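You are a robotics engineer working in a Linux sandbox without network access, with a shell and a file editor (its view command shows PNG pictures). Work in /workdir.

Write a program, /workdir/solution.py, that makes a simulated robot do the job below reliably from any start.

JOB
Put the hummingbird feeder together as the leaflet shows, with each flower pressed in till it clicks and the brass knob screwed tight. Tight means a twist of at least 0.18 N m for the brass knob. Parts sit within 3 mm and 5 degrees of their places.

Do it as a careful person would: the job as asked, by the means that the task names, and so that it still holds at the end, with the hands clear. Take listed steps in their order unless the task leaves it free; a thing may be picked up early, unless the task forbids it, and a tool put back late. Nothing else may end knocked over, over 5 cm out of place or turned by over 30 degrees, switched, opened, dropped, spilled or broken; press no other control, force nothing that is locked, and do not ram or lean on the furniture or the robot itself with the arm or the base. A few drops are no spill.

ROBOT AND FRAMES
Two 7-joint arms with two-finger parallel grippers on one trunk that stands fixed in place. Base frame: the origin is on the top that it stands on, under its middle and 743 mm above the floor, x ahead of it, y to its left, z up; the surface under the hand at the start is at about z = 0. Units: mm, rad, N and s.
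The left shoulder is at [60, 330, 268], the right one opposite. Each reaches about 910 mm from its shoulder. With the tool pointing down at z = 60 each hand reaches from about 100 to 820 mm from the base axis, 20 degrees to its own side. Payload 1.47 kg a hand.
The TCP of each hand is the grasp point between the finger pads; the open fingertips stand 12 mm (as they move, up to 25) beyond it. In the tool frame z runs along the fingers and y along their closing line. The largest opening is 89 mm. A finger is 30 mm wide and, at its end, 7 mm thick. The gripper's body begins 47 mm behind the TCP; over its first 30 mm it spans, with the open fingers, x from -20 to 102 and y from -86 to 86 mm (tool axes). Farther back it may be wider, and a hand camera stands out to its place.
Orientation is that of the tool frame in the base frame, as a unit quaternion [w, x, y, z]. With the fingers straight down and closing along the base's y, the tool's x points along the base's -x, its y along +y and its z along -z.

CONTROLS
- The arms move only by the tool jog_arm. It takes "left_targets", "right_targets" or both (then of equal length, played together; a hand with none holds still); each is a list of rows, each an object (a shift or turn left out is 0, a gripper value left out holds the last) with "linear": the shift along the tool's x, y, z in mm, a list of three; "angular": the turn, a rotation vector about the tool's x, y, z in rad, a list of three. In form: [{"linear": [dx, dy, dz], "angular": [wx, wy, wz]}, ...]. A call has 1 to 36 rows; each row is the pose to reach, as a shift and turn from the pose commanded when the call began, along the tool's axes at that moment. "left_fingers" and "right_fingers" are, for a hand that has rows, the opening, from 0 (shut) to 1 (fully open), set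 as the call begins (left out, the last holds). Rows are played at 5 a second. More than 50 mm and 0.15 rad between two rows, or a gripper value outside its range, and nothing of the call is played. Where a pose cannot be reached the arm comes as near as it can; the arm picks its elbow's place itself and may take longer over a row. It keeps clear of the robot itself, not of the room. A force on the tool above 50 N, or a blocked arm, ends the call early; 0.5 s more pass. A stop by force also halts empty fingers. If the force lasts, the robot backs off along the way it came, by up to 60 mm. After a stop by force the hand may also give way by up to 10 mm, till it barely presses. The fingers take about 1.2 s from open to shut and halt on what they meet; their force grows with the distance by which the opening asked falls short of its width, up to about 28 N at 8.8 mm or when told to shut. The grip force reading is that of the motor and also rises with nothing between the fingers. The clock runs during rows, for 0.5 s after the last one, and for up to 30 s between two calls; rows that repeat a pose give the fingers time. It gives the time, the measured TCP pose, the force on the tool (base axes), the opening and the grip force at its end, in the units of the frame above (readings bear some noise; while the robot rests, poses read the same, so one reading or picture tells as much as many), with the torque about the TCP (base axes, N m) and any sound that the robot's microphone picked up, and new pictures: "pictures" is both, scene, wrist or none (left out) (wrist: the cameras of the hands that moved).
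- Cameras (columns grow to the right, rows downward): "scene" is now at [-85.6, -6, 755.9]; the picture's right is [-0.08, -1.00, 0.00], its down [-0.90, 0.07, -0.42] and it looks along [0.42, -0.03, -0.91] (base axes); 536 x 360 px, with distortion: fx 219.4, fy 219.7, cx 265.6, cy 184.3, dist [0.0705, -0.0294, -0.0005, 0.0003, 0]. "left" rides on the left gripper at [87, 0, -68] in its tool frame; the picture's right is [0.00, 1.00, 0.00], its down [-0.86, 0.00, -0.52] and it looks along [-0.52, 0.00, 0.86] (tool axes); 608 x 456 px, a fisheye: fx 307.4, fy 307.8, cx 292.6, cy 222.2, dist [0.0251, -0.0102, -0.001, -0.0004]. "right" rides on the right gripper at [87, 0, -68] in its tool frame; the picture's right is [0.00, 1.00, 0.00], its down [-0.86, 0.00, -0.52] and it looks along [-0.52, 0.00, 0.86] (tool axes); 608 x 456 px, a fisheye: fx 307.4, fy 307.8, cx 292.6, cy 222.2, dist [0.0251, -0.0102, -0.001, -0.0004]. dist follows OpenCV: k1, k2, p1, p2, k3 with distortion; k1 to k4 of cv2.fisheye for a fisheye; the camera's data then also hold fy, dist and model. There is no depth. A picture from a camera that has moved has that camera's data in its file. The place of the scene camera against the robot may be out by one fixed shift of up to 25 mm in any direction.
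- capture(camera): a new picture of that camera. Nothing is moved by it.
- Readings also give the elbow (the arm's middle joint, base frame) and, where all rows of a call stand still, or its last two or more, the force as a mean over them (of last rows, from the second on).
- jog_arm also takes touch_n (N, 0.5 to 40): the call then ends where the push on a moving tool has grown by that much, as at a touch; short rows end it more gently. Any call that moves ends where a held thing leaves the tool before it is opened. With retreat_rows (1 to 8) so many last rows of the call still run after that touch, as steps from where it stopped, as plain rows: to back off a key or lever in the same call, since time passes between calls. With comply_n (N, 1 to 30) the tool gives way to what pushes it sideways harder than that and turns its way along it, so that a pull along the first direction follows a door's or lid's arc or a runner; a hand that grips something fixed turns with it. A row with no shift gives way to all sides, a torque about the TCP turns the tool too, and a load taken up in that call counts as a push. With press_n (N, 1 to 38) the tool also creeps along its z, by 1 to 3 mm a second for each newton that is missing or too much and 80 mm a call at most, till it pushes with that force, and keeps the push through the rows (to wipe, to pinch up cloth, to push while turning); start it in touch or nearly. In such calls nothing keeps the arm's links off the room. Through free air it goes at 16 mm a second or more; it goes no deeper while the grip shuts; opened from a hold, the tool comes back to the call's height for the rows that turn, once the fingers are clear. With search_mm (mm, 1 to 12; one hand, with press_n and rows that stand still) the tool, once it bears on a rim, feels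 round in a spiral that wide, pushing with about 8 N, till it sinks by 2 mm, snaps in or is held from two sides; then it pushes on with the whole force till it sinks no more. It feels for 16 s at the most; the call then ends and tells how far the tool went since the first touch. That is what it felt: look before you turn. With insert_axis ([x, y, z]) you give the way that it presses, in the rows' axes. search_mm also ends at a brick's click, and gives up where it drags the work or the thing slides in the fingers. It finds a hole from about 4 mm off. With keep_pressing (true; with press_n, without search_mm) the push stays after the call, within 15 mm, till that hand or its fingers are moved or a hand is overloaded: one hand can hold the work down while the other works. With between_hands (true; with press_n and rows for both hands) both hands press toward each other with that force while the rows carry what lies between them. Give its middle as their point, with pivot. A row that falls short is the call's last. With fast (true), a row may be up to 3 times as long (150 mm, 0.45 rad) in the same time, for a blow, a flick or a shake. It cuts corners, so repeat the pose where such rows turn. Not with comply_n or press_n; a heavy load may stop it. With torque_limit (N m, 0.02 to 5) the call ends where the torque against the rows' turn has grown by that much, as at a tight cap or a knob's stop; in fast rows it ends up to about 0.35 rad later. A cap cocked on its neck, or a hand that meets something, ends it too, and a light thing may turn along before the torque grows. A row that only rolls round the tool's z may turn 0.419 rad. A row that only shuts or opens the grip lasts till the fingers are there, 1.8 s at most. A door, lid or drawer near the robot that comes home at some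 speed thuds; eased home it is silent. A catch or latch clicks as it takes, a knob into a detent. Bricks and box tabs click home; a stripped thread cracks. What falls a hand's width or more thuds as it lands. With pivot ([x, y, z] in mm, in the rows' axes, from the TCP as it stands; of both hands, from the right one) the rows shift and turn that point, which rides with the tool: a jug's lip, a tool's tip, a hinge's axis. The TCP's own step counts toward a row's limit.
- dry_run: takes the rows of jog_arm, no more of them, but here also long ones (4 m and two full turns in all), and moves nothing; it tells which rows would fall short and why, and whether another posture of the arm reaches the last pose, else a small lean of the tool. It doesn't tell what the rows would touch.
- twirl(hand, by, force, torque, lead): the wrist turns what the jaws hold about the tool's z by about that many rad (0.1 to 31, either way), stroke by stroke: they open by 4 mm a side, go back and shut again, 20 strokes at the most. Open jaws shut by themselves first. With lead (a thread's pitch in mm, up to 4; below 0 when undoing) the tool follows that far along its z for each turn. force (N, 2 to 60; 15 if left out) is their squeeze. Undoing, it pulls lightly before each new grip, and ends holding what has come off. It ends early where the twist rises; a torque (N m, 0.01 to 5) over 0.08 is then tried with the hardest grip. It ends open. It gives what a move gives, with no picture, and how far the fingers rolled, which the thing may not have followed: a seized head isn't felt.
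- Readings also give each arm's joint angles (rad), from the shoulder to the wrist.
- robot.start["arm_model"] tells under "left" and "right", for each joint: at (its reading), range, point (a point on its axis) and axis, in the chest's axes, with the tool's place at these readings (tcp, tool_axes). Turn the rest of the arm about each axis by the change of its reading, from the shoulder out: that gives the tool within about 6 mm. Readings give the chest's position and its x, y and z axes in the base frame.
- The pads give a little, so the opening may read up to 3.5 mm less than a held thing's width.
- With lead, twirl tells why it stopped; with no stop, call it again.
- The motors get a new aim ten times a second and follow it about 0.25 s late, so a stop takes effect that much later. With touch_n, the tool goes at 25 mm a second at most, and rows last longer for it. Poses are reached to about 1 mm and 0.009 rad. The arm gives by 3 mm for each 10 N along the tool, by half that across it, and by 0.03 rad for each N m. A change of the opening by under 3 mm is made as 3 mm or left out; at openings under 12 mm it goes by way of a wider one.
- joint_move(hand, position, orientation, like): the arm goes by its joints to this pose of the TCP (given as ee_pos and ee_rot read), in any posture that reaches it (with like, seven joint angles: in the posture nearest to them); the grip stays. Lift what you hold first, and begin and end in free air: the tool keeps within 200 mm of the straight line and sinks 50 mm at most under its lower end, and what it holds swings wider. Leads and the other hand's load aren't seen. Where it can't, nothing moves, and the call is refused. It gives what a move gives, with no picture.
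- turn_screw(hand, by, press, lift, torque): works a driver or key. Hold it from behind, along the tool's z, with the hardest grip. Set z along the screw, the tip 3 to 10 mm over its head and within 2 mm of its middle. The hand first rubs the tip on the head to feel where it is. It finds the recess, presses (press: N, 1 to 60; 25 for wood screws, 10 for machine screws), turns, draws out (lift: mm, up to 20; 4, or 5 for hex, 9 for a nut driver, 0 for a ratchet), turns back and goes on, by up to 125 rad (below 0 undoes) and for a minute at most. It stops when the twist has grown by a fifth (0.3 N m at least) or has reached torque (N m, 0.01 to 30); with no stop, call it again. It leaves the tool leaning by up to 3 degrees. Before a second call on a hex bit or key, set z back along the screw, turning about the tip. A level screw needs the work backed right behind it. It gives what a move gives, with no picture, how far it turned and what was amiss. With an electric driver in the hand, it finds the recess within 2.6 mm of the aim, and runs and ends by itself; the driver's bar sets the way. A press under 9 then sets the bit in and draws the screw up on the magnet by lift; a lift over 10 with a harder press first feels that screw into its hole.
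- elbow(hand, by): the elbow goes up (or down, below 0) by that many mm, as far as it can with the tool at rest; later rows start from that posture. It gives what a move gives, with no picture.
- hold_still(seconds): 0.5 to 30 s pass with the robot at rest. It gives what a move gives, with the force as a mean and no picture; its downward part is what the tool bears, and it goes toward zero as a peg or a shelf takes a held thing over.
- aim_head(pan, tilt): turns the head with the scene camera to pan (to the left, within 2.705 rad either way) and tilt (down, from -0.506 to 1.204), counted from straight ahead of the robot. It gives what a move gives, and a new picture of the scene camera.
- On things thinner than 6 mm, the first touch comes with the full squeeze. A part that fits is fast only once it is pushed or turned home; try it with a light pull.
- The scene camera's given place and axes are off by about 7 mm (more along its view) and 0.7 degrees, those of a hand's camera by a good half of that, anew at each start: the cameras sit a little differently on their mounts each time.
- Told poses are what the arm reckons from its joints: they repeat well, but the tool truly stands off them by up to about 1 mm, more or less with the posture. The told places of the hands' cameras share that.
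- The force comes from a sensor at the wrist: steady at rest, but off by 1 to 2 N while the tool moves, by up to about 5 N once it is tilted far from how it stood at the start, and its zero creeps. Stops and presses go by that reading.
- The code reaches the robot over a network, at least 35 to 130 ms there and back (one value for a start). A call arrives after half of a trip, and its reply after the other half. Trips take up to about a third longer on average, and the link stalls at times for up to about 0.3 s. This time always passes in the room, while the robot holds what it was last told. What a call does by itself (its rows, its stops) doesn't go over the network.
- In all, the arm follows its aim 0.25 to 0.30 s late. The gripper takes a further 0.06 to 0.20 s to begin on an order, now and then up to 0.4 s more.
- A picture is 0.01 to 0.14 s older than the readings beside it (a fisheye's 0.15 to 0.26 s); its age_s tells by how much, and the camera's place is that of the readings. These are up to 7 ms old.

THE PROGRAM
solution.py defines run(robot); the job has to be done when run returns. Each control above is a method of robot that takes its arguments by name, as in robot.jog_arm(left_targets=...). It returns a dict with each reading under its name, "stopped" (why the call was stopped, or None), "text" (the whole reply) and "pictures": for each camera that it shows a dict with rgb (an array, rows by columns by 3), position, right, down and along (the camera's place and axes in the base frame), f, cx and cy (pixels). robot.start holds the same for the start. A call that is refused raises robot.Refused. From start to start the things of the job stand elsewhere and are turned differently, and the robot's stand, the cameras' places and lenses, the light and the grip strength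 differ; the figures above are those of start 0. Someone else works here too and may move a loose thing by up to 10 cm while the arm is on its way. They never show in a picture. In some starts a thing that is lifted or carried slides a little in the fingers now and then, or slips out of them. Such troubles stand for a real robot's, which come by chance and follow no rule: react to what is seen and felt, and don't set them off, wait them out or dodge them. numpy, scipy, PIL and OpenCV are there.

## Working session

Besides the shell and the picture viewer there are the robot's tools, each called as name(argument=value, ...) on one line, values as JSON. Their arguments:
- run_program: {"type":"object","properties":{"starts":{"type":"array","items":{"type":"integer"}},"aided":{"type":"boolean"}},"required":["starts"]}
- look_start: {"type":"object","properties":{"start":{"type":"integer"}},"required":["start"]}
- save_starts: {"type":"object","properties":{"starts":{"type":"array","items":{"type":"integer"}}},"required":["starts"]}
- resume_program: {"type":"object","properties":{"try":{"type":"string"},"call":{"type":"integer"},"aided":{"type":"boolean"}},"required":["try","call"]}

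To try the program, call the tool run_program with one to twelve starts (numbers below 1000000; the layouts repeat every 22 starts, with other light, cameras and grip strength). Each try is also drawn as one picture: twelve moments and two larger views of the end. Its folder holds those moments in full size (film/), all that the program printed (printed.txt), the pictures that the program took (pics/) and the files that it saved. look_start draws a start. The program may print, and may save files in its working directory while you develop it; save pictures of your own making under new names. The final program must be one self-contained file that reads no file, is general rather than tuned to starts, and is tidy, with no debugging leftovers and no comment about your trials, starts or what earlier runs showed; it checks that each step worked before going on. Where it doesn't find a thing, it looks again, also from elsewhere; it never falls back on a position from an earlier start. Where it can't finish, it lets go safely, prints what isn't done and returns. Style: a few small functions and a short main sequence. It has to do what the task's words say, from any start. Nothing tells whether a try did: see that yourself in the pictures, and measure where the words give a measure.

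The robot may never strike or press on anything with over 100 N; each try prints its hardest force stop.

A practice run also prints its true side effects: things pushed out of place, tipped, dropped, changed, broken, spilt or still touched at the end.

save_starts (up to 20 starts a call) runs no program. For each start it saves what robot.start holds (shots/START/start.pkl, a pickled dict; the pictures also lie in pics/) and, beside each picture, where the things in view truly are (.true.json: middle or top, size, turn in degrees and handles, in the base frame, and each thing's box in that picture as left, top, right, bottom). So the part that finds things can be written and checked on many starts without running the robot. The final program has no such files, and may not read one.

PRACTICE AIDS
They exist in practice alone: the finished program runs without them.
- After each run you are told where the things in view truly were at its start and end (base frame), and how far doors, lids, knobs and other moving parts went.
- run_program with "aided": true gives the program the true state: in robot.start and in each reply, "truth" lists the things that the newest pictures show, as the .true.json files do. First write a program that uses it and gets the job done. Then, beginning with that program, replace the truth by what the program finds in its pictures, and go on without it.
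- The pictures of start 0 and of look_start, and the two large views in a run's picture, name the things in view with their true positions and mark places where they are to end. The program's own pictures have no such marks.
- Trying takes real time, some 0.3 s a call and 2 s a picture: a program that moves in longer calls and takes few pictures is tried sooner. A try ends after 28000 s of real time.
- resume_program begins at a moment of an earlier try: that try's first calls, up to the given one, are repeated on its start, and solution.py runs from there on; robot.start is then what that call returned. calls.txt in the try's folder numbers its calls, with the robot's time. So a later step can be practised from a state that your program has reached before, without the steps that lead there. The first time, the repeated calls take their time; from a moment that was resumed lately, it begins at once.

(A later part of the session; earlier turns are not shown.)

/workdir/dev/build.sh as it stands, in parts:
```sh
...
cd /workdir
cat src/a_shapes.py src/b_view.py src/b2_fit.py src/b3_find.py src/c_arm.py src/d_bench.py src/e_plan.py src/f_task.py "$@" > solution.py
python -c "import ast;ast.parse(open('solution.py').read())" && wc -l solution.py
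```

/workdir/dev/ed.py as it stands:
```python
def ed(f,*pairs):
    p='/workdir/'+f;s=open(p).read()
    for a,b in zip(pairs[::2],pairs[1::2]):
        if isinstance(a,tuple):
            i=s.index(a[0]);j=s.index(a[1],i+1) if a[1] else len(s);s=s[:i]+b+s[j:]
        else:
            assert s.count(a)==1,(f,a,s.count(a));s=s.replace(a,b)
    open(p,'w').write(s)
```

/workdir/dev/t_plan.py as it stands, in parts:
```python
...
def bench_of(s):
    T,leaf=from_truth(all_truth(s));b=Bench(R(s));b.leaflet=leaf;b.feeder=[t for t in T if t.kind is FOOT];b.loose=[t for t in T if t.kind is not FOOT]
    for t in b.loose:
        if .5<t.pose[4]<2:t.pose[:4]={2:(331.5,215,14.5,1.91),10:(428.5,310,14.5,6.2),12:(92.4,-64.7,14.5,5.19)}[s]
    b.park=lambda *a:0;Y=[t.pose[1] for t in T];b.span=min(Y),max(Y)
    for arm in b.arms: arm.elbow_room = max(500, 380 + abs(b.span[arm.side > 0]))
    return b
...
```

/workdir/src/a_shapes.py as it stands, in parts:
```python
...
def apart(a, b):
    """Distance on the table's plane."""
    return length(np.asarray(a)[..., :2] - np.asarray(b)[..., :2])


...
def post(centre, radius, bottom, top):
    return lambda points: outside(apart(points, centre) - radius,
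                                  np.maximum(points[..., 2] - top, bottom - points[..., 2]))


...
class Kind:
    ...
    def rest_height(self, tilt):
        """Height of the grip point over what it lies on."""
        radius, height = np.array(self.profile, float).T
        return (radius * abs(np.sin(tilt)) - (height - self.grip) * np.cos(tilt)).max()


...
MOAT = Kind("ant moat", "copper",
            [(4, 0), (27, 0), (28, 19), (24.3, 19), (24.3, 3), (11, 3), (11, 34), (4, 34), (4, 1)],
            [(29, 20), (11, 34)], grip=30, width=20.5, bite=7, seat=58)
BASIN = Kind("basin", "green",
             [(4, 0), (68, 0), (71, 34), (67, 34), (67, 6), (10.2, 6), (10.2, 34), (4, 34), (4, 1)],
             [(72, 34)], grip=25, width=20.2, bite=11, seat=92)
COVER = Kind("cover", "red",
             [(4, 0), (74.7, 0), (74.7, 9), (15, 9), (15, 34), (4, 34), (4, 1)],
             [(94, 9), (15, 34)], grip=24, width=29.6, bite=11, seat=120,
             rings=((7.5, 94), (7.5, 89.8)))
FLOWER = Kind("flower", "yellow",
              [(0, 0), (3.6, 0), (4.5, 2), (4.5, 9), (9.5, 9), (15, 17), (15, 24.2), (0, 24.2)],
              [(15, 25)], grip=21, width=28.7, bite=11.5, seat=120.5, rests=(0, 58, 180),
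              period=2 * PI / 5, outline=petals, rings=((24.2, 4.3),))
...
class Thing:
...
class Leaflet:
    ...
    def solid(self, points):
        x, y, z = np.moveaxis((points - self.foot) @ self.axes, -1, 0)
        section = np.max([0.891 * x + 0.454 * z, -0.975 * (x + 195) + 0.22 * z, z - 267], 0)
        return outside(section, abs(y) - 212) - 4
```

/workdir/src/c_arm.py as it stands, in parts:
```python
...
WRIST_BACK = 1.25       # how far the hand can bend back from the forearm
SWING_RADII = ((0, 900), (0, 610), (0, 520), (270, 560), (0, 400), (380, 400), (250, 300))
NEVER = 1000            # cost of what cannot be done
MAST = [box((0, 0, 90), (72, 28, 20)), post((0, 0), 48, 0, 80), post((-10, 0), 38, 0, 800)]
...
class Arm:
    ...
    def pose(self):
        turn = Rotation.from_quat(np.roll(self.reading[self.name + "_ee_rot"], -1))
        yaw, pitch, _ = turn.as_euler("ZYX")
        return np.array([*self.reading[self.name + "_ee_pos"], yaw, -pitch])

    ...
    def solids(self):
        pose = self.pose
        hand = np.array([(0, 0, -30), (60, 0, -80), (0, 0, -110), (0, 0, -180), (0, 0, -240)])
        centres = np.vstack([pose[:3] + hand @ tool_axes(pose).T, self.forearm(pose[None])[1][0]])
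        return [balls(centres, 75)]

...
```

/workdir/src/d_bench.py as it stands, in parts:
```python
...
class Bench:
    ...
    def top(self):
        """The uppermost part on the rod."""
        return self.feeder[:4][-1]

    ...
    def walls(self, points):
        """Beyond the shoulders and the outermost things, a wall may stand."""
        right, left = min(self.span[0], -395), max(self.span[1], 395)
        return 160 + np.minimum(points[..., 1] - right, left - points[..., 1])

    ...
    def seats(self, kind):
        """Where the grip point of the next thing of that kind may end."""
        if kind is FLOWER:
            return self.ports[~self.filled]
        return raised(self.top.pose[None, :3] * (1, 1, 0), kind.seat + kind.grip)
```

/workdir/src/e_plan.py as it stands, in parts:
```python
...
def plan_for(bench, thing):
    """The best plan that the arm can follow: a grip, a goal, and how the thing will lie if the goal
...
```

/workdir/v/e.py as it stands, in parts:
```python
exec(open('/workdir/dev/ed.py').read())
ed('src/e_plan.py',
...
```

```bash
cd /workdir && export OMP_NUM_THREADS=1 && python - <<'E'
exec(open('dev/ed.py').read())
ed('src/c_arm.py',"SWING_RADII = ((0, 900), (0, 610), (0, 520), (270, 560), (0, 400), (380, 400), (250, 300))",
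"SWING_RADII = ((0, 900), (0, 610), (0, 520), (0, 680), (0, 730), (0, 780), (270, 560), (0, 400),\n               (380, 400), (250, 300))")
E
dev/build.sh dev/logwrap.py; cat dev/t_route.py | cut -c1-200; (python dev/t_route.py 4 16 > /tmp/a.txt 2>&1 &  python dev/t_route.py 21 13 > /tmp/b.txt 2>&1; wait); cat /tmp/a.txt /tmp/b.txt | cut -c1-200
```

```text
1446 solution.py
exec(open('/workdir/dev/t_plan.py').read().split("if __name__")[0])
def setpose(arm,p,wound):
    r=dict(arm.reading);n=arm.name;r[n+'_ee_pos']=list(p[:3]);r[n+'_ee_rot']=list(np.roll(Rotation.from_matrix(tool_axes(p)).as_quat(),1));r[n+'_joint angles']=[0]*6+[arm.side*wound];arm.reading=r
def play(arm,poses,opening=None,**o):
    for p in poses:
        w=arm.wound_polar()[3];setpose(arm,p,w+wrap(arm.to_polar(np.array(p))[3]-w))
    if opening is not None: arm.reading[arm.name+'_width']=opening
Arm.play=play;Arm.raise_elbow=lambda s:0;Arm.look=lambda s:None
r0=Arm.route;OUT=[]
def route(arm,goal,shape,solids,bb):
    R=np.array(r0(arm,goal,shape,solids,bb))
    if sys._getframe(2).f_code.co_name=='possible':return list(R)
    if not len(R): OUT.append('NOWAY %s %s->%s'%(arm.name[0],arm.pose[:3].round(),goal[:3].round()));return [goal]
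    fine=np.linspace(R[:-1],R[1:],3,axis=1).reshape(-1,5) if len(R)>1 else R
    for n,S in (('leaf',[b.leaflet.solid]),('mast',MAST),('things',[x for t in b.loose+b.feeder for x in t.solids]),('arm',b.other(arm).solids),('wall',[b.walls]),('own',[])):
        G=arm.gaps(fine,shape,S);G=G[4:] if S else G[[0,3]]
        if len(G) and G.min()<(3 if n in('wall','own','arm') else 8) : OUT.append('%s %s%.0f(%.0f,%.0f)'%(arm.name[0],n,G.min(),G[:,0].min(),G[:,-1].min())+(str(np.r_[arm.pose[:3],goal[:3]].astype(int
    return list(R)
Arm.route=route
for s in map(int,sys.argv[1:]):
    b=bench_of(s);del b.park;OUT.clear();t0=time.time()
    if not b.feeder or not b.leaflet: continue
    for a in b.arms:a.mount=np.zeros(6)
    def survey():
        b.surveys+=1
        for a in b.arms:b.look_round(a)
    survey()
    for i,k in enumerate(STEPS):
        c=[t for t in b.loose if t.kind is k]
        if not c:
            if i<3:b.feeder.append(Thing(k,np.array([*b.seats(k)[0],0,0,0])))
            continue
        t=min(c,key=lambda t:(not t.upright,apart(t.pose,b.top.pose)))
        for n in range(4):
            try:g,goal,laid=plan_for(b,t)
            except (Trouble,TypeError) as e:OUT.append('!!FAIL %s'%k.name);b.loose.remove(t);break
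            a=g.arm
            if t.tipped:side_view(b,a,t)
            b.travel(a,backed(g.pose,70),k.width+12);a.move(g.pose);a.grip=g;b.loose.remove(t)
            if laid:b.travel(a,raised(goal,40));a.grip=None;a.move(backed(goal,70));b.loose.append(laid);t=laid
            else:
                try:find_seat(b,a,goal)
                except AttributeError:pass
                a.grip=None;a.move(raised(goal,233-goal[2]),OPEN);b.feeder.append(Thing(k,np.array([*(goal[:3]+tool_axes(goal)@g.offset),0,0,0])));break
        if i in(0,2,5,8):survey()
    withdraw(b);print(s,'%.0fs'%(time.time()-t0),' '.join(OUT))
4 12s 
16 9s r wall-35(-35,48)[ 237 -689  298  182 -603  305] l mast1(7,17)
21 14s 
```

```bash
cd /workdir && export OMP_NUM_THREADS=1 && cp -r src dev/src_016 && cat > dev/t_drop.py <<'E'
exec(open('/workdir/dev/t_plan.py').read().split("if __name__")[0])
out=[]
for s in map(int,sys.argv[2:]):
    rng=np.random.default_rng(s);b=bench_of(s)
    if not b.feeder or not b.leaflet: continue
    b.loose=[t for t in b.loose if t.kind not in (MOAT,BASIN,COVER)]
    for k in (MOAT,BASIN,COVER): b.feeder.append(Thing(k,np.array([*b.seats(k)[0],0,0,0])))
    F=sorted((t for t in b.loose if t.kind is FLOWER),key=lambda t:apart(t.pose,b.top.pose))
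    for f in F:
        b.loose.remove(f)
        for n in range(3):
            for _ in range(100):
                p=f.pose[:2]+rng.uniform(0,.7)*(b.top.pose[:2]-f.pose[:2])+rng.normal(0,60,2)
                if p[0]>20 and min(S(np.array([[*p,5.]]))[0] for S in b.solids()+[post(a.shoulder,66,0,300) for a in b.arms])>16:break
            tl=np.radians(rng.choice([58,58,180]))
            t=Thing(FLOWER,np.array([*p,FLOWER.rest_height(tl),rng.uniform(0,6.28)*(tl<3),tl,0]));b.loose.append(t)
            t0=time.time();P=plan_for(b,t) if b.walls(t.pose)>80 else None;b.loose.remove(t)
            q=np.array([[*p,5.]])
            d=dict(s=s,pose=t.pose,res='none' if not P else 'rough' if P[0].rough else 'relay' if P[2] else 'direct',feeder=apart(p,b.top.pose),leaf=b.leaflet.solid(q)[0],mast=min(S(q)[0] for S in MAST),sh=min(apart(p,a.shoulder) for a in b.arms),wall=b.walls(t.pose),near=min(S(q)[0] for x in b.loose for S in x.solids),t=time.time()-t0)
            out.append(d)
        b.feeder.append(Thing(FLOWER,np.append(b.seats(FLOWER)[0],(0,0,0))))
    pickle.dump(out,open('/tmp/drop%s.pkl'%sys.argv[1],'wb'))
E
nohup python dev/t_drop.py a 0 1 2 3 4 5 6 7 8 9 10 11 12 14 15 16 17 18 19 20 21 > /tmp/drop.log 2>&1 &
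```

```text
(no output)
```

run_program(starts=[43,32,34,44,45,47,48,49,50,51,52,53], aided=true)

```text
start 43: the program ran to its end; ended at 649 s after 260 calls; force stops 0; side effects: none; picture: runs/016_start43/film.png
truly, at the start (base frame, mm): feeder foot middle [601.0, -146.0, 84.0], turned -176.0 degrees; ant moat middle [494.0, -1.0, 17.0], turned 0.0 degrees; nectar basin middle [398.0, -143.0, 17.0], turned -98.0 degrees; feeder cover middle [847.0, -50.0, 17.0], turned 86.0 degrees; feeder flower middle [84.0, -70.0, 13.0], turned -88.0 degrees; feeder flower middle [382.0, 170.0, 13.0], turned -166.0 degrees; feeder flower middle [515.0, 67.0, 13.0], turned -125.0 degrees; feeder flower middle [170.0, 213.0, 13.0], turned 65.0 degrees; feeder flower middle [135.0, -86.0, 13.0], turned 19.0 degrees; feeder flower middle [404.0, 93.0, 13.0], turned -120.0 degrees; brass knob middle [828.0, 90.0, 13.0], turned -29.0 degrees; flower holder middle [235.0, -30.0, 9.0], turned 0.0 degrees; leaflet middle [648.0, 276.0, 133.0], turned 1.0 degrees
truly, at the end (base frame, mm): feeder foot middle [601.0, -146.0, 84.0], turned -176.0 degrees; ant moat middle [601.0, -146.0, 75.0], turned -15.0 degrees; nectar basin middle [601.0, -146.0, 109.0], turned -120.0 degrees; feeder cover middle [600.0, -146.0, 137.0], turned 82.0 degrees; feeder flower middle [561.0, -116.0, 134.0], turned -172.0 degrees; feeder flower middle [640.0, -177.0, 134.0], turned 84.0 degrees; feeder flower middle [554.0, -165.0, 134.0], turned -161.0 degrees; feeder flower middle [647.0, -128.0, 134.0], turned 2.0 degrees; feeder flower middle [594.0, -196.0, 134.0], turned 61.0 degrees; feeder flower middle [607.0, -97.0, 134.0], turned -99.0 degrees; brass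 knob middle [601.0, -146.0, 166.0], turned -116.0 degrees; leaflet middle [648.0, 276.0, 133.0], turned 1.0 degrees
649: Done.
real 1269 s

start 32: the program ran to its end; ended at 1143 s after 615 calls; force stops 0; side effects: none; picture: runs/016_start32/film.png
truly, at the start (base frame, mm): feeder foot middle [265.0, -60.0, 84.0], turned -93.0 degrees; ant moat middle [434.0, 146.0, 17.0], turned 21.0 degrees; nectar basin middle [300.0, 125.0, 17.0], turned -89.0 degrees; feeder cover middle [367.0, -317.0, 17.0], turned 82.0 degrees; feeder flower middle [423.0, 310.0, 10.0], turned 142.0 degrees; feeder flower middle [383.0, 425.0, 13.0], turned -54.0 degrees; feeder flower middle [533.0, 223.0, 13.0], turned 8.0 degrees; feeder flower middle [86.0, -56.0, 13.0], turned 55.0 degrees; feeder flower middle [501.0, 340.0, 13.0], turned 54.0 degrees; feeder flower middle [221.0, 409.0, 13.0], turned -16.0 degrees; brass knob middle [465.0, -478.0, 13.0], turned -133.0 degrees; flower holder middle [320.0, 315.0, 9.0], turned -90.0 degrees; leaflet middle [599.0, -56.0, 133.0], turned -93.0 degrees
truly, at the end (base frame, mm): feeder foot middle [265.0, -60.0, 84.0], turned -93.0 degrees; nectar basin middle [265.0, -60.0, 109.0], turned -106.0 degrees; feeder cover middle [265.0, -60.0, 137.0], turned 129.0 degrees; feeder flower middle [314.0, -52.0, 134.0], turned 71.0 degrees; feeder flower middle [215.0, -68.0, 134.0], turned 145.0 degrees; feeder flower middle [345.0, -92.0, 10.0], turned 2.0 degrees; feeder flower middle [233.0, -21.0, 134.0], turned 52.0 degrees; feeder flower middle [296.0, -98.0, 134.0], turned -6.0 degrees; feeder flower middle [282.0, -13.0, 134.0], turned -79.0 degrees; brass knob middle [465.0, -478.0, 13.0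], turned -133.0 degrees; flower holder middle [320.0, 315.0, 9.0], turned -90.0 degrees
119: A step failed: the basin slipped out of the fingers.
322: A step failed: the fingers missed the flower.
917: A step failed: the flower slipped out of the fingers.
996: A step failed: the flower slipped out of the fingers.
1097: A step failed: no way to take the flower was found.
1143: A step failed: no flower was found.
tempt(next_step, bench, robot)
    ~~~~~~~^^^^^^^^^^^^^^^^^^^^^^^^^
  File "solution.py", line 1366, in attempt
    print(f"A step failed: {trouble}.")
    ~~~~~^^^^^^^^^^^^^^^^^^^^^^^^^^^^^^
  File "solution.py", line 1388, in print
    if len(_troubles) > 5: raise RuntimeError('too many troubles')
                           ^^^^^^^^^^^^^^^^^^^^^^^^^^^^^^^^^^^^^^^
RuntimeError: too many troubles

real 2046 s

start 34: the program ran to its end; ended at 637 s after 274 calls; force stops 0; side effects: none; picture: runs/016_start34/film.png
truly, at the start (base frame, mm): feeder foot middle [548.0, -120.0, 84.0], turned 76.0 degrees; ant moat middle [621.0, 96.0, 17.0], turned -95.0 degrees; nectar basin middle [351.0, -91.0, 17.0], turned 179.0 degrees; feeder cover middle [795.0, -116.0, 17.0], turned 172.0 degrees; feeder flower middle [232.0, 270.0, 13.0], turned 138.0 degrees; feeder flower middle [343.0, 152.0, 13.0], turned 169.0 degrees; feeder flower middle [310.0, 34.0, 13.0], turned 121.0 degrees; feeder flower middle [320.0, 86.0, 13.0], turned 80.0 degrees; feeder flower middle [90.0, -58.0, 10.0], turned -94.0 degrees; feeder flower middle [156.0, -150.0, 13.0], turned -36.0 degrees; brass knob middle [574.0, 8.0, 13.0], turned 119.0 degrees; leaflet middle [621.0, 305.0, 133.0], turned -3.0 degrees; flower holder middle [143.0, 44.0, 9.0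], turned 7.0 degrees
truly, at the end (base frame, mm): feeder foot middle [548.0, -120.0, 84.0], turned 76.0 degrees; ant moat middle [548.0, -120.0, 75.0], turned -111.0 degrees; nectar basin middle [548.0, -120.0, 109.0], turned 167.0 degrees; feeder cover middle [548.0, -120.0, 137.0], turned -175.0 degrees; feeder flower middle [519.0, -79.0, 134.0], turned 40.0 degrees; feeder flower middle [569.0, -75.0, 134.0], turned 164.0 degrees; feeder flower middle [498.0, -124.0, 134.0], turned 82.0 degrees; feeder flower middle [576.0, -161.0, 134.0], turned -17.0 degrees; feeder flower middle [597.0, -116.0, 134.0], turned 2.0 degrees; feeder flower middle [526.0, -165.0, 134.0], turned -66.0 degrees; brass knob middle [548.0, -120.0, 166.0], turned 86.0 degrees; leaflet middle [621.0, 305.0, 133.0], turned -3.0 degrees
636: Done.
real 1233 s

start 44: the program ran to its end; ended at 914 s after 420 calls; force stops 0; side effects: none; picture: runs/016_start44/film.png
truly, at the start (base frame, mm): feeder foot middle [149.0, -95.0, 84.0], turned 4.0 degrees; ant moat middle [454.0, 131.0, 17.0], turned 56.0 degrees; nectar basin middle [251.0, 106.0, 17.0], turned 166.0 degrees; feeder cover middle [258.0, -325.0, 17.0], turned -30.0 degrees; feeder flower middle [439.0, 360.0, 13.0], turned 46.0 degrees; feeder flower middle [101.0, 227.0, 13.0], turned -128.0 degrees; feeder flower middle [223.0, 400.0, 13.0], turned 61.0 degrees; feeder flower middle [360.0, 365.0, 13.0], turned -69.0 degrees; feeder flower middle [351.0, -106.0, 13.0], turned -28.0 degrees; feeder flower middle [453.0, 262.0, 13.0], turned 42.0 degrees; brass knob middle [269.0, -538.0, 13.0], turned 104.0 degrees; leaflet middle [523.0, -231.0, 133.0], turned -88.0 degrees; flower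 holder middle [270.0, 265.0, 9.0], turned -90.0 degrees
truly, at the end (base frame, mm): feeder foot middle [149.0, -95.0, 84.0], turned 4.0 degrees; ant moat middle [150.0, -95.0, 75.0], turned -15.0 degrees; nectar basin middle [150.0, -95.0, 109.0], turned 135.0 degrees; feeder cover middle [150.0, -95.0, 137.0], turned -22.0 degrees; feeder flower middle [156.0, -145.0, 134.0], turned -10.0 degrees; feeder flower middle [104.0, -76.0, 134.0], turned 26.0 degrees; feeder flower middle [110.0, -126.0, 134.0], turned 13.0 degrees; feeder flower middle [189.0, -65.0, 134.0], turned 173.0 degrees; feeder flower middle [143.0, -46.0, 134.0], turned -40.0 degrees; feeder flower middle [196.0, -114.0, 134.0], turned 15.0 degrees; brass knob middle [149.0, -95.0, 166.0], turned -160.0 degrees; leaflet middle [523.0, -231.0, 133.0], turned -88.0 degrees; flower holder middle [270.0, 265.0, 9.0], turned -90.0 degrees
217: A step failed: the fingers missed the flower.
411: A step failed: the flower did not go into its seat.
914: Done.
real 1733 s

start 45: the program ran to its end; ended at 821 s after 403 calls; force stops 0; side effects: none; picture: runs/016_start45/film.png
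truly, at the start (base frame, mm): feeder foot middle [299.0, -346.0, 84.0], turned 136.0 degrees; ant moat middle [433.0, -99.0, 17.0], turned 178.0 degrees; nectar basin middle [298.0, -108.0, 17.0], turned -95.0 degrees; feeder cover middle [328.0, -594.0, 17.0], turned 174.0 degrees; feeder flower middle [133.0, -69.0, 13.0], turned 163.0 degrees; feeder flower middle [115.0, 57.0, 13.0], turned 63.0 degrees; feeder flower middle [506.0, 83.0, 13.0], turned 85.0 degrees; feeder flower middle [120.0, 156.0, 13.0], turned -20.0 degrees; feeder flower middle [183.0, 164.0, 13.0], turned 90.0 degrees; feeder flower middle [421.0, -168.0, 13.0], turned -49.0 degrees; brass knob middle [145.0, -666.0, 13.0], turned 122.0 degrees; flower holder middle [320.0, 65.0, 9.0], turned -90.0 degrees; leaflet middle [610.0, -270.0, 133.0], turned -93.0 degrees
truly, at the end (base frame, mm): feeder foot middle [299.0, -346.0, 84.0], turned 136.0 degrees; nectar basin middle [299.0, -346.0, 109.0], turned -144.0 degrees; feeder cover middle [299.0, -346.0, 137.0], turned -146.0 degrees; feeder flower middle [258.0, -374.0, 134.0], turned 93.0 degrees; feeder flower middle [296.0, -296.0, 134.0], turned -72.0 degrees; feeder flower middle [341.0, -318.0, 134.0], turned 41.0 degrees; feeder flower middle [254.0, -324.0, 134.0], turned -78.0 degrees; feeder flower middle [303.0, -396.0, 134.0], turned -49.0 degrees; feeder flower middle [344.0, -368.0, 134.0], turned -82.0 degrees; brass knob middle [299.0, -346.0, 171.0], turned 161.0 degrees
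538: A step failed: the brass knob is not home.
582: A step failed: no brass knob was found.
659: A step failed: no brass knob was found.
711: A step failed: no brass knob was found.
761: A step failed: no brass knob was found.
820: A step failed: no brass knob was found.
tempt(next_step, bench, robot)
    ~~~~~~~^^^^^^^^^^^^^^^^^^^^^^^^^
  File "solution.py", line 1366, in attempt
    print(f"A step failed: {trouble}.")
    ~~~~~^^^^^^^^^^^^^^^^^^^^^^^^^^^^^^
  File "solution.py", line 1388, in print
    if len(_troubles) > 5: raise RuntimeError('too many troubles')
                           ^^^^^^^^^^^^^^^^^^^^^^^^^^^^^^^^^^^^^^^
RuntimeError: too many troubles

real 1468 s

start 47: the program ran to its end; ended at 701 s after 307 calls; force stops 0; side effects: none; picture: runs/016_start47/film.png
truly, at the start (base frame, mm): feeder foot middle [201.0, -184.0, 84.0], turned 171.0 degrees; ant moat middle [348.0, -195.0, 17.0], turned -138.0 degrees; nectar basin middle [285.0, 26.0, 17.0], turned -85.0 degrees; feeder cover middle [350.0, -392.0, 17.0], turned 84.0 degrees; feeder flower middle [457.0, 132.0, 13.0], turned -3.0 degrees; feeder flower middle [309.0, 320.0, 13.0], turned 117.0 degrees; feeder flower middle [111.0, 187.0, 13.0], turned 100.0 degrees; feeder flower middle [571.0, 173.0, 13.0], turned -175.0 degrees; feeder flower middle [143.0, 52.0, 13.0], turned -60.0 degrees; feeder flower middle [482.0, 21.0, 13.0], turned 110.0 degrees; brass knob middle [150.0, -481.0, 13.0], turned -29.0 degrees; leaflet middle [617.0, -111.0, 133.0], turned -89.0 degrees; flower holder middle [320.0, 215.0, 9.0], turned -90.0 degrees
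truly, at the end (base frame, mm): feeder foot middle [201.0, -183.0, 84.0], turned 171.0 degrees; nectar basin middle [201.0, -183.0, 109.0], turned -124.0 degrees; feeder cover middle [201.0, -184.0, 137.0], turned 139.0 degrees; feeder flower middle [191.0, -233.0, 134.0], turned -3.0 degrees; feeder flower middle [154.0, -200.0, 134.0], turned 103.0 degrees; feeder flower middle [164.0, -150.0, 134.0], turned 149.0 degrees; feeder flower middle [248.0, -168.0, 134.0], turned 129.0 degrees; feeder flower middle [211.0, -135.0, 134.0], turned -58.0 degrees; feeder flower middle [239.0, -217.0, 134.0], turned -146.0 degrees; brass knob middle [201.0, -183.0, 166.0], turned 8.0 degrees; flower holder middle [320.0, 215.0, 9.0], turned -90.0 degrees
701: Done.
real 1298 s

start 48: the program ran to its end; ended at 1074 s after 530 calls; force stops 0; side effects: none; picture: runs/016_start48/film.png
truly, at the start (base frame, mm): feeder foot middle [561.0, -96.0, 84.0], turned -84.0 degrees; ant moat middle [506.0, 91.0, 17.0], turned -24.0 degrees; nectar basin middle [346.0, -32.0, 17.0], turned 171.0 degrees; feeder cover middle [764.0, -15.0, 17.0], turned -7.0 degrees; feeder flower middle [289.0, -201.0, 13.0], turned 25.0 degrees; feeder flower middle [345.0, 289.0, 13.0], turned 129.0 degrees; feeder flower middle [105.0, -143.0, 13.0], turned -71.0 degrees; feeder flower middle [241.0, 178.0, 13.0], turned 128.0 degrees; feeder flower middle [82.0, -91.0, 13.0], turned -92.0 degrees; feeder flower middle [118.0, 168.0, 13.0], turned 28.0 degrees; brass knob middle [789.0, -161.0, 13.0], turned -127.0 degrees; leaflet middle [598.0, 283.0, 133.0], turned -1.0 degrees; flower holder middle [185.0, 20.0, 9.0], turned 0.0 degrees
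truly, at the end (base frame, mm): feeder foot middle [561.0, -96.0, 84.0], turned -84.0 degrees; ant moat middle [561.0, -96.0, 75.0], turned -43.0 degrees; nectar basin middle [561.0, -96.0, 109.0], turned 136.0 degrees; feeder cover middle [561.0, -96.0, 137.0], turned -50.0 degrees; feeder flower middle [512.0, -105.0, 134.0], turned 10.0 degrees; feeder flower middle [578.0, -49.0, 134.0], turned 49.0 degrees; feeder flower middle [544.0, -143.0, 134.0], turned -107.0 degrees; feeder flower middle [593.0, -134.0, 134.0], turned 19.0 degrees; feeder flower middle [528.0, -58.0, 134.0], turned -8.0 degrees; feeder flower middle [610.0, -87.0, 134.0], turned -100.0 degrees; brass knob middle [561.0, -96.0, 166.0], turned -115.0 degrees; leaflet middle [617.0, 279.0, 133.0], turned -1.0 degrees
155: A step failed: the cover slipped out of the fingers.
416: A step failed: the flower slipped out of the fingers.
504: A step failed: the flower slipped out of the fingers.
621: A step failed: stopped in row 11 (left hand): the arm was blocked (forearm on something outside); the commande
1073: Done.
real 2084 s

start 49: the program ran to its end; ended at 879 s after 347 calls; force stops 0; side effects: none; picture: runs/016_start49/film.png
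truly, at the start (base frame, mm): feeder foot middle [540.0, -53.0, 84.0], turned 81.0 degrees; ant moat middle [527.0, 104.0, 17.0], turned 127.0 degrees; nectar basin middle [348.0, 8.0, 17.0], turned -5.0 degrees; feeder cover middle [774.0, -157.0, 17.0], turned -175.0 degrees; feeder flower middle [208.0, 157.0, 13.0], turned 116.0 degrees; feeder flower middle [215.0, -142.0, 13.0], turned 157.0 degrees; feeder flower middle [322.0, -128.0, 13.0], turned -44.0 degrees; feeder flower middle [84.0, -153.0, 13.0], turned -16.0 degrees; feeder flower middle [422.0, -163.0, 13.0], turned 97.0 degrees; feeder flower middle [452.0, 122.0, 13.0], turned -45.0 degrees; brass knob middle [662.0, 32.0, 13.0], turned -177.0 degrees; leaflet middle [612.0, 312.0, 133.0], turned -4.0 degrees; flower holder middle [185.0, 20.0, 9.0], turned 0.0 degrees
truly, at the end (base frame, mm): feeder foot middle [540.0, -53.0, 84.0], turned 81.0 degrees; ant moat middle [540.0, -53.0, 75.0], turned 111.0 degrees; nectar basin middle [539.0, -53.0, 109.0], turned -24.0 degrees; feeder cover middle [540.0, -53.0, 137.0], turned -160.0 degrees; feeder flower middle [501.0, -21.0, 134.0], turned 169.0 degrees; feeder flower middle [548.0, -4.0, 134.0], turned 173.0 degrees; feeder flower middle [586.0, -36.0, 134.0], turned -106.0 degrees; feeder flower middle [531.0, -103.0, 134.0], turned -53.0 degrees; feeder flower middle [493.0, -71.0, 134.0], turned 144.0 degrees; feeder flower middle [578.0, -85.0, 134.0], turned -112.0 degrees; brass knob middle [540.0, -53.0, 166.0], turned 126.0 degrees; leaflet middle [612.0, 312.0, 133.0], turned -4.0 degrees
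301: A step failed: the flower slipped out of the fingers.
544: A step failed: the right hand did not get where it was sent.
878: Done.
real 1746 s

start 50: the program ran to its end; ended at 687 s after 295 calls; force stops 0; side effects: none; picture: runs/016_start50/film.png
truly, at the start (base frame, mm): feeder foot middle [307.0, -234.0, 84.0], turned -87.0 degrees; ant moat middle [442.0, -156.0, 17.0], turned 27.0 degrees; nectar basin middle [290.0, -50.0, 17.0], turned -90.0 degrees; feeder cover middle [238.0, -463.0, 17.0], turned -100.0 degrees; feeder flower middle [456.0, -76.0, 13.0], turned -123.0 degrees; feeder flower middle [97.0, 141.0, 13.0], turned -90.0 degrees; feeder flower middle [153.0, -55.0, 13.0], turned -34.0 degrees; feeder flower middle [481.0, 27.0, 13.0], turned 69.0 degrees; feeder flower middle [407.0, 24.0, 13.0], turned 29.0 degrees; feeder flower middle [455.0, 134.0, 13.0], turned -34.0 degrees; brass knob middle [267.0, -652.0, 13.0], turned 18.0 degrees; flower holder middle [320.0, 115.0, 9.0], turned -90.0 degrees; leaflet middle [617.0, -269.0, 133.0], turned -89.0 degrees
truly, at the end (base frame, mm): feeder foot middle [307.0, -234.0, 84.0], turned -87.0 degrees; nectar basin middle [307.0, -234.0, 109.0], turned -141.0 degrees; feeder cover middle [307.0, -234.0, 137.0], turned -49.0 degrees; feeder flower middle [356.0, -224.0, 134.0], turned -141.0 degrees; feeder flower middle [323.0, -186.0, 134.0], turned -140.0 degrees; feeder flower middle [274.0, -196.0, 134.0], turned -21.0 degrees; feeder flower middle [340.0, -271.0, 134.0], turned 5.0 degrees; feeder flower middle [291.0, -281.0, 134.0], turned -8.0 degrees; feeder flower middle [258.0, -243.0, 134.0], turned -92.0 degrees; brass knob middle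 [307.0, -234.0, 166.0], turned 65.0 degrees; flower holder middle [320.0, 115.0, 9.0], turned -90.0 degrees
328: A step failed: the flower slipped out of the fingers.
686: Done.
real 1311 s

start 51: the program ran to its end; ended at 583 s after 240 calls; force stops 0; side effects: none; picture: runs/016_start51/film.png
truly, at the start (base frame, mm): feeder foot middle [350.0, -251.0, 84.0], turned 83.0 degrees; ant moat middle [522.0, 127.0, 17.0], turned 111.0 degrees; nectar basin middle [132.0, -110.0, 17.0], turned -89.0 degrees; feeder cover middle [241.0, -459.0, 17.0], turned -89.0 degrees; feeder flower middle [301.0, -24.0, 13.0], turned -172.0 degrees; feeder flower middle [390.0, -111.0, 13.0], turned 144.0 degrees; feeder flower middle [497.0, -30.0, 13.0], turned 105.0 degrees; feeder flower middle [388.0, -17.0, 13.0], turned 87.0 degrees; feeder flower middle [181.0, 76.0, 13.0], turned -168.0 degrees; feeder flower middle [446.0, 104.0, 13.0], turned -62.0 degrees; brass knob middle [292.0, -652.0, 13.0], turned -24.0 degrees; flower holder middle [320.0, 115.0, 9.0], turned -90.0 degrees; leaflet middle [628.0, -286.0, 133.0], turned -87.0 degrees
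truly, at the end (base frame, mm): feeder foot middle [350.0, -251.0, 84.0], turned 83.0 degrees; ant moat middle [350.0, -251.0, 75.0], turned 85.0 degrees; nectar basin middle [350.0, -251.0, 109.0], turned -145.0 degrees; feeder cover middle [350.0, -251.0, 137.0], turned -39.0 degrees; feeder flower middle [312.0, -219.0, 134.0], turned 116.0 degrees; feeder flower middle [397.0, -233.0, 134.0], turned 123.0 degrees; feeder flower middle [358.0, -201.0, 134.0], turned 125.0 degrees; feeder flower middle [343.0, -300.0, 134.0], turned 99.0 degrees; feeder flower middle [389.0, -282.0, 134.0], turned 111.0 degrees; feeder flower middle [304.0, -269.0, 134.0], turned -97.0 degrees; brass knob middle [350.0, -251.0, 166.0], turned 20.0 degrees; flower holder middle [320.0, 115.0, 9.0], turned -90.0 degrees
583: Done.
real 1187 s

start 52: the program ran to its end; ended at 1016 s after 450 calls; force stops 0; side effects: none; picture: runs/016_start52/film.png
truly, at the start (base frame, mm): feeder foot middle [301.0, -256.0, 84.0], turned -93.0 degrees; ant moat middle [107.0, -207.0, 17.0], turned -50.0 degrees; nectar basin middle [329.0, -55.0, 17.0], turned -57.0 degrees; feeder cover middle [407.0, -495.0, 17.0], turned 74.0 degrees; feeder flower middle [150.0, 43.0, 13.0], turned -150.0 degrees; feeder flower middle [522.0, 144.0, 13.0], turned 169.0 degrees; feeder flower middle [550.0, 91.0, 13.0], turned 88.0 degrees; feeder flower middle [414.0, 214.0, 13.0], turned 121.0 degrees; feeder flower middle [142.0, -68.0, 13.0], turned -172.0 degrees; feeder flower middle [483.0, 68.0, 13.0], turned -125.0 degrees; brass knob middle [251.0, -401.0, 13.0], turned 48.0 degrees; flower holder middle [320.0, 115.0, 9.0], turned -90.0 degrees; leaflet middle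 [641.0, -186.0, 133.0], turned -90.0 degrees
truly, at the end (base frame, mm): feeder foot middle [301.0, -256.0, 84.0], turned -93.0 degrees; nectar basin middle [302.0, -256.0, 109.0], turned -96.0 degrees; feeder cover middle [301.0, -256.0, 137.0], turned 118.0 degrees; feeder flower middle [278.0, -212.0, 134.0], turned -143.0 degrees; feeder flower middle [328.0, -214.0, 134.0], turned 149.0 degrees; feeder flower middle [252.0, -254.0, 134.0], turned 57.0 degrees; feeder flower middle [325.0, -301.0, 134.0], turned 25.0 degrees; feeder flower middle [351.0, -258.0, 134.0], turned 126.0 degrees; feeder flower middle [275.0, -299.0, 134.0], turned -132.0 degrees; brass knob middle [301.0, -256.0, 166.0], turned 22.0 degrees; flower holder middle [320.0, 115.0, 9.0], turned -90.0 degrees
87: A step failed: the right hand did not get where it was sent.
183: A step failed: the right hand did not get where it was sent.
567: A step failed: the flower slipped out of the fingers.
771: A step failed: the brass knob slipped out of the fingers.
1015: Done.
real 1923 s

start 53: the program ran to its end; ended at 721 s after 329 calls; force stops 0; side effects: none; picture: runs/016_start53/film.png
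truly, at the start (base frame, mm): feeder foot middle [307.0, -252.0, 84.0], turned 174.0 degrees; ant moat middle [448.0, -304.0, 17.0], turned -111.0 degrees; nectar basin middle [286.0, -60.0, 17.0], turned -93.0 degrees; feeder cover middle [323.0, -458.0, 17.0], turned 91.0 degrees; feeder flower middle [546.0, 99.0, 13.0], turned -59.0 degrees; feeder flower middle [57.0, 99.0, 13.0], turned -68.0 degrees; feeder flower middle [128.0, 168.0, 13.0], turned -158.0 degrees; feeder flower middle [426.0, -81.0, 13.0], turned 83.0 degrees; feeder flower middle [309.0, 284.0, 13.0], turned 110.0 degrees; feeder flower middle [108.0, -220.0, 13.0], turned 48.0 degrees; brass knob middle [263.0, -679.0, 13.0], turned 20.0 degrees; leaflet middle [612.0, -327.0, 133.0], turned -93.0 degrees; flower holder middle [320.0, 115.0, 9.0], turned -90.0 degrees
truly, at the end (base frame, mm): feeder foot middle [307.0, -252.0, 84.0], turned 174.0 degrees; nectar basin middle [307.0, -252.0, 109.0], turned -129.0 degrees; feeder cover middle [307.0, -252.0, 137.0], turned 132.0 degrees; feeder flower middle [273.0, -215.0, 134.0], turned -104.0 degrees; feeder flower middle [322.0, -204.0, 134.0], turned -90.0 degrees; feeder flower middle [341.0, -289.0, 134.0], turned 121.0 degrees; feeder flower middle [292.0, -299.0, 134.0], turned 96.0 degrees; feeder flower middle [258.0, -262.0, 134.0], turned 79.0 degrees; feeder flower middle [356.0, -241.0, 134.0], turned -2.0 degrees; brass knob middle [307.0, -252.0, 166.0], turned 68.0 degrees; flower holder middle [320.0, 115.0, 9.0], turned -90.0 degrees
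382: A step failed: the fingers missed the flower.
721: Done.
real 1416 s
```

```bash
cd /workdir; W=330 dev/tr 16 45 "not home" 1 22 0
```

```text
== 45
#229 r 13 touch_n=4 [145.1 -665.4 28.8] w 41.1 
#230 r 1 fingers=0.0 [145.1 -665.4 28.8] w 29.1 
#230 TOOK brass knob off [-0.2 0. 19.8]
#231 r 11 [232.6 -583.3 229.5] w 29.1 
#232 elbow {'hand': 'right', 'by': 9.394814485368215} [-67.1, -286.0, 534.0] [-45.0, -266.9, 539.1] None
#233 r 11 [278.6 -392.3 212.5] w 29.1 
#234 fit cover [299.56 -345.82 144. -0.02 0. 0.33] 0.54 v [38] TRUE [299.0, -346.0, 137.0] tilt 0 yaw -146.0
#234 SEAT goal [299.76 -345.84 182.8 -0.06 0.]
#235 r 3 [300.7 -345.8 212.4] w 29.1 
#236 r 2 [299. -345.9 208.9] w 29.1 
#237 r 17 touch_n=3 [299. -345.7 196.8] w 29.1 STOP9 touch 
#238 r 2 press_n=10 search_mm=4 [297.7 -346. 190.1] w 29.1 went: [-1.3, -0.3, -6.6] | STOP2 sank 
#239 r twi 0 by=25 force=25 torque=0.25 lead=1.25 [299.4 -346. 189.5] w 88.4 fingers rolled: 10.123 | strokes: 4
#240 r twi 0 by=25 force=25 torque=0.25 lead=1.25 [300. -345. 189.7] w 88.4 | stopped: the arm was blocked (arm near the robot's body); 
#241 r twi 0 by=25 force=25 torque=0.25 lead=1.25 [299.5 -346.2 189.9] w 29.9 | fingers rolled: 0.0 | strokes: 0 | stopped: the wrist has no room to roll
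#242 r twi 0 by=25 force=25 torque=0.25 lead=1.25 [299.5 -346.2 189.9] w 29.9 | fingers rolled: 0.0 | strokes: 0 | stopped: the wrist has no room to roll
#243 r twi 0 by=25 force=25 torque=0.25 lead=1.25 [299.5 -346.2 189.9] w 29.9 | fingers rolled: 0.0 | strokes: 0 | stopped: the wrist has no room to roll
#244 r 1 fingers=0.45 [299.5 -346.2 189.8] w 40.0
#245 r 2 [299.5 -346.1 216.4] w 40.0
#246 r 5 fingers=1.0 [299.4 -346.1 232.7] w 88.9
#247 fit cover [300.48 -346.89 144. -0.02 0. 0.2] 0.50 v [39] TRUE [299.0, -346.0, 137.0] tilt 0 yaw -146.0
#247 fit brass knob [300.64 -346.58 167.53 0. 0. 0.] 0.53 v [39] TRUE [299.0, -346.0, 171.0] tilt 0 yaw 161.0
#247 A step failed: the brass knob is not home.
```

```bash
cd /workdir && for s in 43 34 44 47 48 49 50 51 52 53 45; do f=runs/016_start$s/dev.txt; n=$(grep -n " twi " $f | head -1 | cut -d: -f1); echo "== $s"; sed -n "$((n-3)),$((n+4))p" $f | grep "touch_n\|search\| twi " | sed -E 's/^ *([0-9.]+) #[0-9]+ +\. /\1 /; s/stopped in row.*//; s/by=25 force=25 torque=0.25 lead=1.25//; s/ +/ /g' | cut -c1-150; done
```

```text
== 43
473.3 r jog 16 touch_n=3 [ 601.2 -146.5 190.2] F [-0.3 -0.3 0.4] w 29.2 
539.9 r twi 0 [ 600.8 -146.8 186.9] F [ 0.1 -0.2 0.5] w 44.5 fingers rolled: 18.5 | strokes: 7
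604.7 r twi 0 [ 601.2 -146.3 183.6] F [-0.3 -0.5 -0.1] w 44.5 fingers rolled: 15.708 | strokes: 6
640.6 r twi 0 [ 600.7 -146.5 182.5] F [-0.3 -0.7 0.3] w 44.5 fingers rolled: 3.595 | strokes: 4 | stopped: the twist at the wrist rose to the torque a
== 34
459.4 r jog 16 touch_n=3 [ 547.8 -120.1 195.9] F [ 0.4 0. -0.9] w 30.0 
466.8 r jog 2 press_n=10 search_mm=4 [ 546.9 -120.2 190.4] F [ 1.5 1.5 -1.2] w 29.6 the right tool went since the first touch: [-0.5, -0.2, -0.2] | 
534.9 r twi 0 [ 547.2 -119.9 185.7] F [ 0.2 0. -0.3] w 45.6 fingers rolled: 19.024 | strokes: 7
599.4 r twi 0 [ 547.6 -120. 182.2] F [ 0.1 -0.2 0. ] w 44.4 fingers rolled: 15.708 | strokes: 6
625.5 r twi 0 [ 547.5 -119.7 181.4] F [ 0.1 -0.3 0. ] w 44.4 fingers rolled: 2.321 | strokes: 3 | stopped: the twist at the wrist rose to the torque a
== 44
739.4 r jog 16 touch_n=3 [149.8 -95.5 195.3] F [-0.4 0.7 -0.6] w 30.1 
745.0 r jog 2 press_n=10 search_mm=4 [149.4 -96. 189.5] F [-1.9 1. 0.5] w 30.1 the right tool went since the first touch: [0.0, -0.2, -0.3] | 
813.6 r twi 0 [149. -95. 185.8] F [-0.3 0.8 -0.2] w 45.1 fingers rolled: 19.548 | strokes: 7
878.7 r twi 0 [149.3 -94.8 181.9] F [-0.1 0.7 -0.2] w 45.1 fingers rolled: 15.708 | strokes: 6
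905.2 r twi 0 [149.6 -95.2 180.9] F [-0.2 0.9 -0.1] w 45.5 fingers rolled: 2.426 | strokes: 3 | stopped: the twist at the wrist rose to the torque ask
== 47
505.4 l jog 16 touch_n=3 [ 200.4 -184.4 190.3] F [0.2 0. 0. ] w 29.6 
565.6 l twi 0 [ 200.2 -183.3 187.4] F [ 0.8 -0.1 -0.2] w 44.7 fingers rolled: 12.741 | strokes: 6
630.9 l twi 0 [ 200.5 -183.9 184.8] F [ 0.6 -0.1 -0.4] w 45.6 fingers rolled: 15.708 | strokes: 6
689.2 l twi 0 [ 200.6 -183.3 182.1] F [ 0.6 -0.2 -0.9] w 44.7 fingers rolled: 9.861 | strokes: 6 | stopped: the twist at the wrist rose to the torque 
== 48
899.5 r jog 16 touch_n=3 [560.2 -96.9 190.9] F [0.8 0.1 0.1] w 29.6 hardest press of base, trunk or arm so far: 43 N | stops so far: 1 | 
965.1 r twi 0 [561.4 -96. 187.9] F [0.6 0.3 0. ] w 44.4 hardest press of base, trunk or arm so far: 43 N | stops so far: 1 | fingers rolled: 18.5 | st
1028.5 r twi 0 [561. -96.3 184.6] F [ 0.6 0.1 -0.2] w 44.4 hardest press of base, trunk or arm so far: 43 N | stops so far: 1 | fingers rolled: 15.708
1064.3 r twi 0 [561. -96.8 183.3] F [0.7 0.3 0.1] w 44.4 hardest press of base, trunk or arm so far: 43 N | stops so far: 1 | fingers rolled: 4.049 | 
== 49
692.2 l jog 17 touch_n=3 [539.7 -54.1 197. ] F [ 0.4 -0.2 -0.8] w 28.8 
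700.1 l jog 2 press_n=10 search_mm=4 [539.4 -53.3 190.2] F [ 0.6 -0.1 0.9] w 28.8 the left tool went since the first touch: [-0.2, 0.3, -0.3] | 
766.6 l twi 0 [539.7 -53. 186.3] F [ 0.3 0.1 -0.1] w 44.4 fingers rolled: 18.85 | strokes: 7
830.8 l twi 0 [539.4 -52.7 183.1] F [0.5 0.2 0.1] w 44.4 fingers rolled: 15.708 | strokes: 6
866.7 l twi 0 [539.6 -52.9 182.7] F [ 0. -0.4 -0.1] w 44.4 fingers rolled: 3.386 | strokes: 4 | stopped: the twist at the wrist rose to the torque ask
== 50
507.5 r jog 17 touch_n=3 [ 308.5 -235.1 195.9] F [1.2 0. 0.3] w 28.9 
512.6 r jog 2 press_n=10 search_mm=4 [ 306.6 -233.9 189.3] F [1.8 0.2 0.8] w 28.9 the right tool went since the first touch: [-1.9, 0.8, -6.9] | 
578.7 r twi 0 [ 307.1 -233.8 186.4] F [ 1. -0.3 0.2] w 44.5 fingers rolled: 19.199 | strokes: 7
642.1 r twi 0 [ 306.3 -234. 182.7] F [ 0.9 -0.4 0.2] w 44.5 fingers rolled: 15.708 | strokes: 6
677.0 r twi 0 [ 307.1 -233.8 181.7] F [ 0.7 -0.4 0.2] w 44.5 fingers rolled: 3.176 | strokes: 4 | stopped: the twist at the wrist rose to the torque a
== 51
404.4 r jog 17 touch_n=3 [ 351.8 -250.8 190.9] F [ 0.4 -0.3 0.6] w 30.0 
471.7 r twi 0 [ 349.9 -250.8 187.2] F [ 0.3 -0.3 0.4] w 45.2 fingers rolled: 19.199 | strokes: 7
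537.1 r twi 0 [ 350.2 -250.3 185.8] F [ 0.1 -0.3 0.5] w 45.2 fingers rolled: 15.533 | strokes: 6
573.0 r twi 0 [ 350.3 -250.9 185. ] F [0.4 0. 0.5] w 45.6 fingers rolled: 3.194 | strokes: 4 | stopped: the twist at the wrist rose to the torque aske
== 52
839.1 r jog 17 touch_n=3 [ 301.8 -256.4 189.7] F [ 1. 4.4 -0.3] w 30.0 
906.3 r twi 0 [ 301.4 -256.2 185.4] F [-0.4 0.9 -0.1] w 45.1 fingers rolled: 19.199 | strokes: 7
971.1 r twi 0 [ 301.2 -256.5 181.6] F [-0.2 1.1 0. ] w 45.1 fingers rolled: 15.708 | strokes: 6
1007.1 r twi 0 [ 301.8 -256.8 179.7] F [-0.4 1.1 0.1] w 45.1 fingers rolled: 3.176 | strokes: 4 | stopped: the twist at the wrist rose to the torque a
== 53
555.3 r jog 16 touch_n=3 [ 306.5 -251.6 189.7] F [0.5 0.5 0.8] w 29.1 
620.6 r twi 0 [ 306.7 -251.8 186.2] F [0.2 0.4 0.7] w 44.5 fingers rolled: 19.024 | strokes: 7
683.9 r twi 0 [ 306.2 -251.3 183. ] F [0.2 1.1 0.5] w 44.5 fingers rolled: 15.882 | strokes: 6
709.8 r twi 0 [ 306.1 -252. 182.4] F [0.9 0.5 0.8] w 44.5 fingers rolled: 2.321 | strokes: 3 | stopped: the twist at the wrist rose to the torque aske
== 45
414.4 r jog 17 touch_n=3 [ 299. -345.7 196.8] F [-0.7 -0.7 0.1] w 29.1 
417.1 r jog 2 press_n=10 search_mm=4 [ 297.7 -346. 190.1] F [ 0.1 -0.5 0. ] w 29.1 the right tool went since the first touch: [-1.3, -0.3, -6.6] | 
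488.8 r twi 0 [ 299.4 -346. 189.5] F [-0.4 -0.2 -0.3] w 88.4 fingers rolled: 10.123 | strokes: 4
527.1 r twi 0 [ 300. -345. 189.7] F [-0.3 -0.6 -0.1] w 88.4 stops so far: 1 | stopped: the arm was blocked (arm near the robot's body); the commanded 
530.1 r twi 0 [ 299.5 -346.2 189.9] F [-0.7 -0.5 -0.1] w 29.9 stops so far: 1 | fingers rolled: 0.0 | strokes: 0 | stopped: the wrist has no room to r
532.2 r twi 0 [ 299.5 -346.2 189.9] F [-0.7 -0.6 0.1] w 29.9 stops so far: 1 | fingers rolled: 0.0 | strokes: 0 | stopped: the wrist has no room to ro
534.3 r twi 0 [ 299.5 -346.2 189.9] F [-0.6 -0.6 -0.2] w 29.9 stops so far: 1 | fingers rolled: 0.0 | strokes: 0 | stopped: the wrist has no room to r
```

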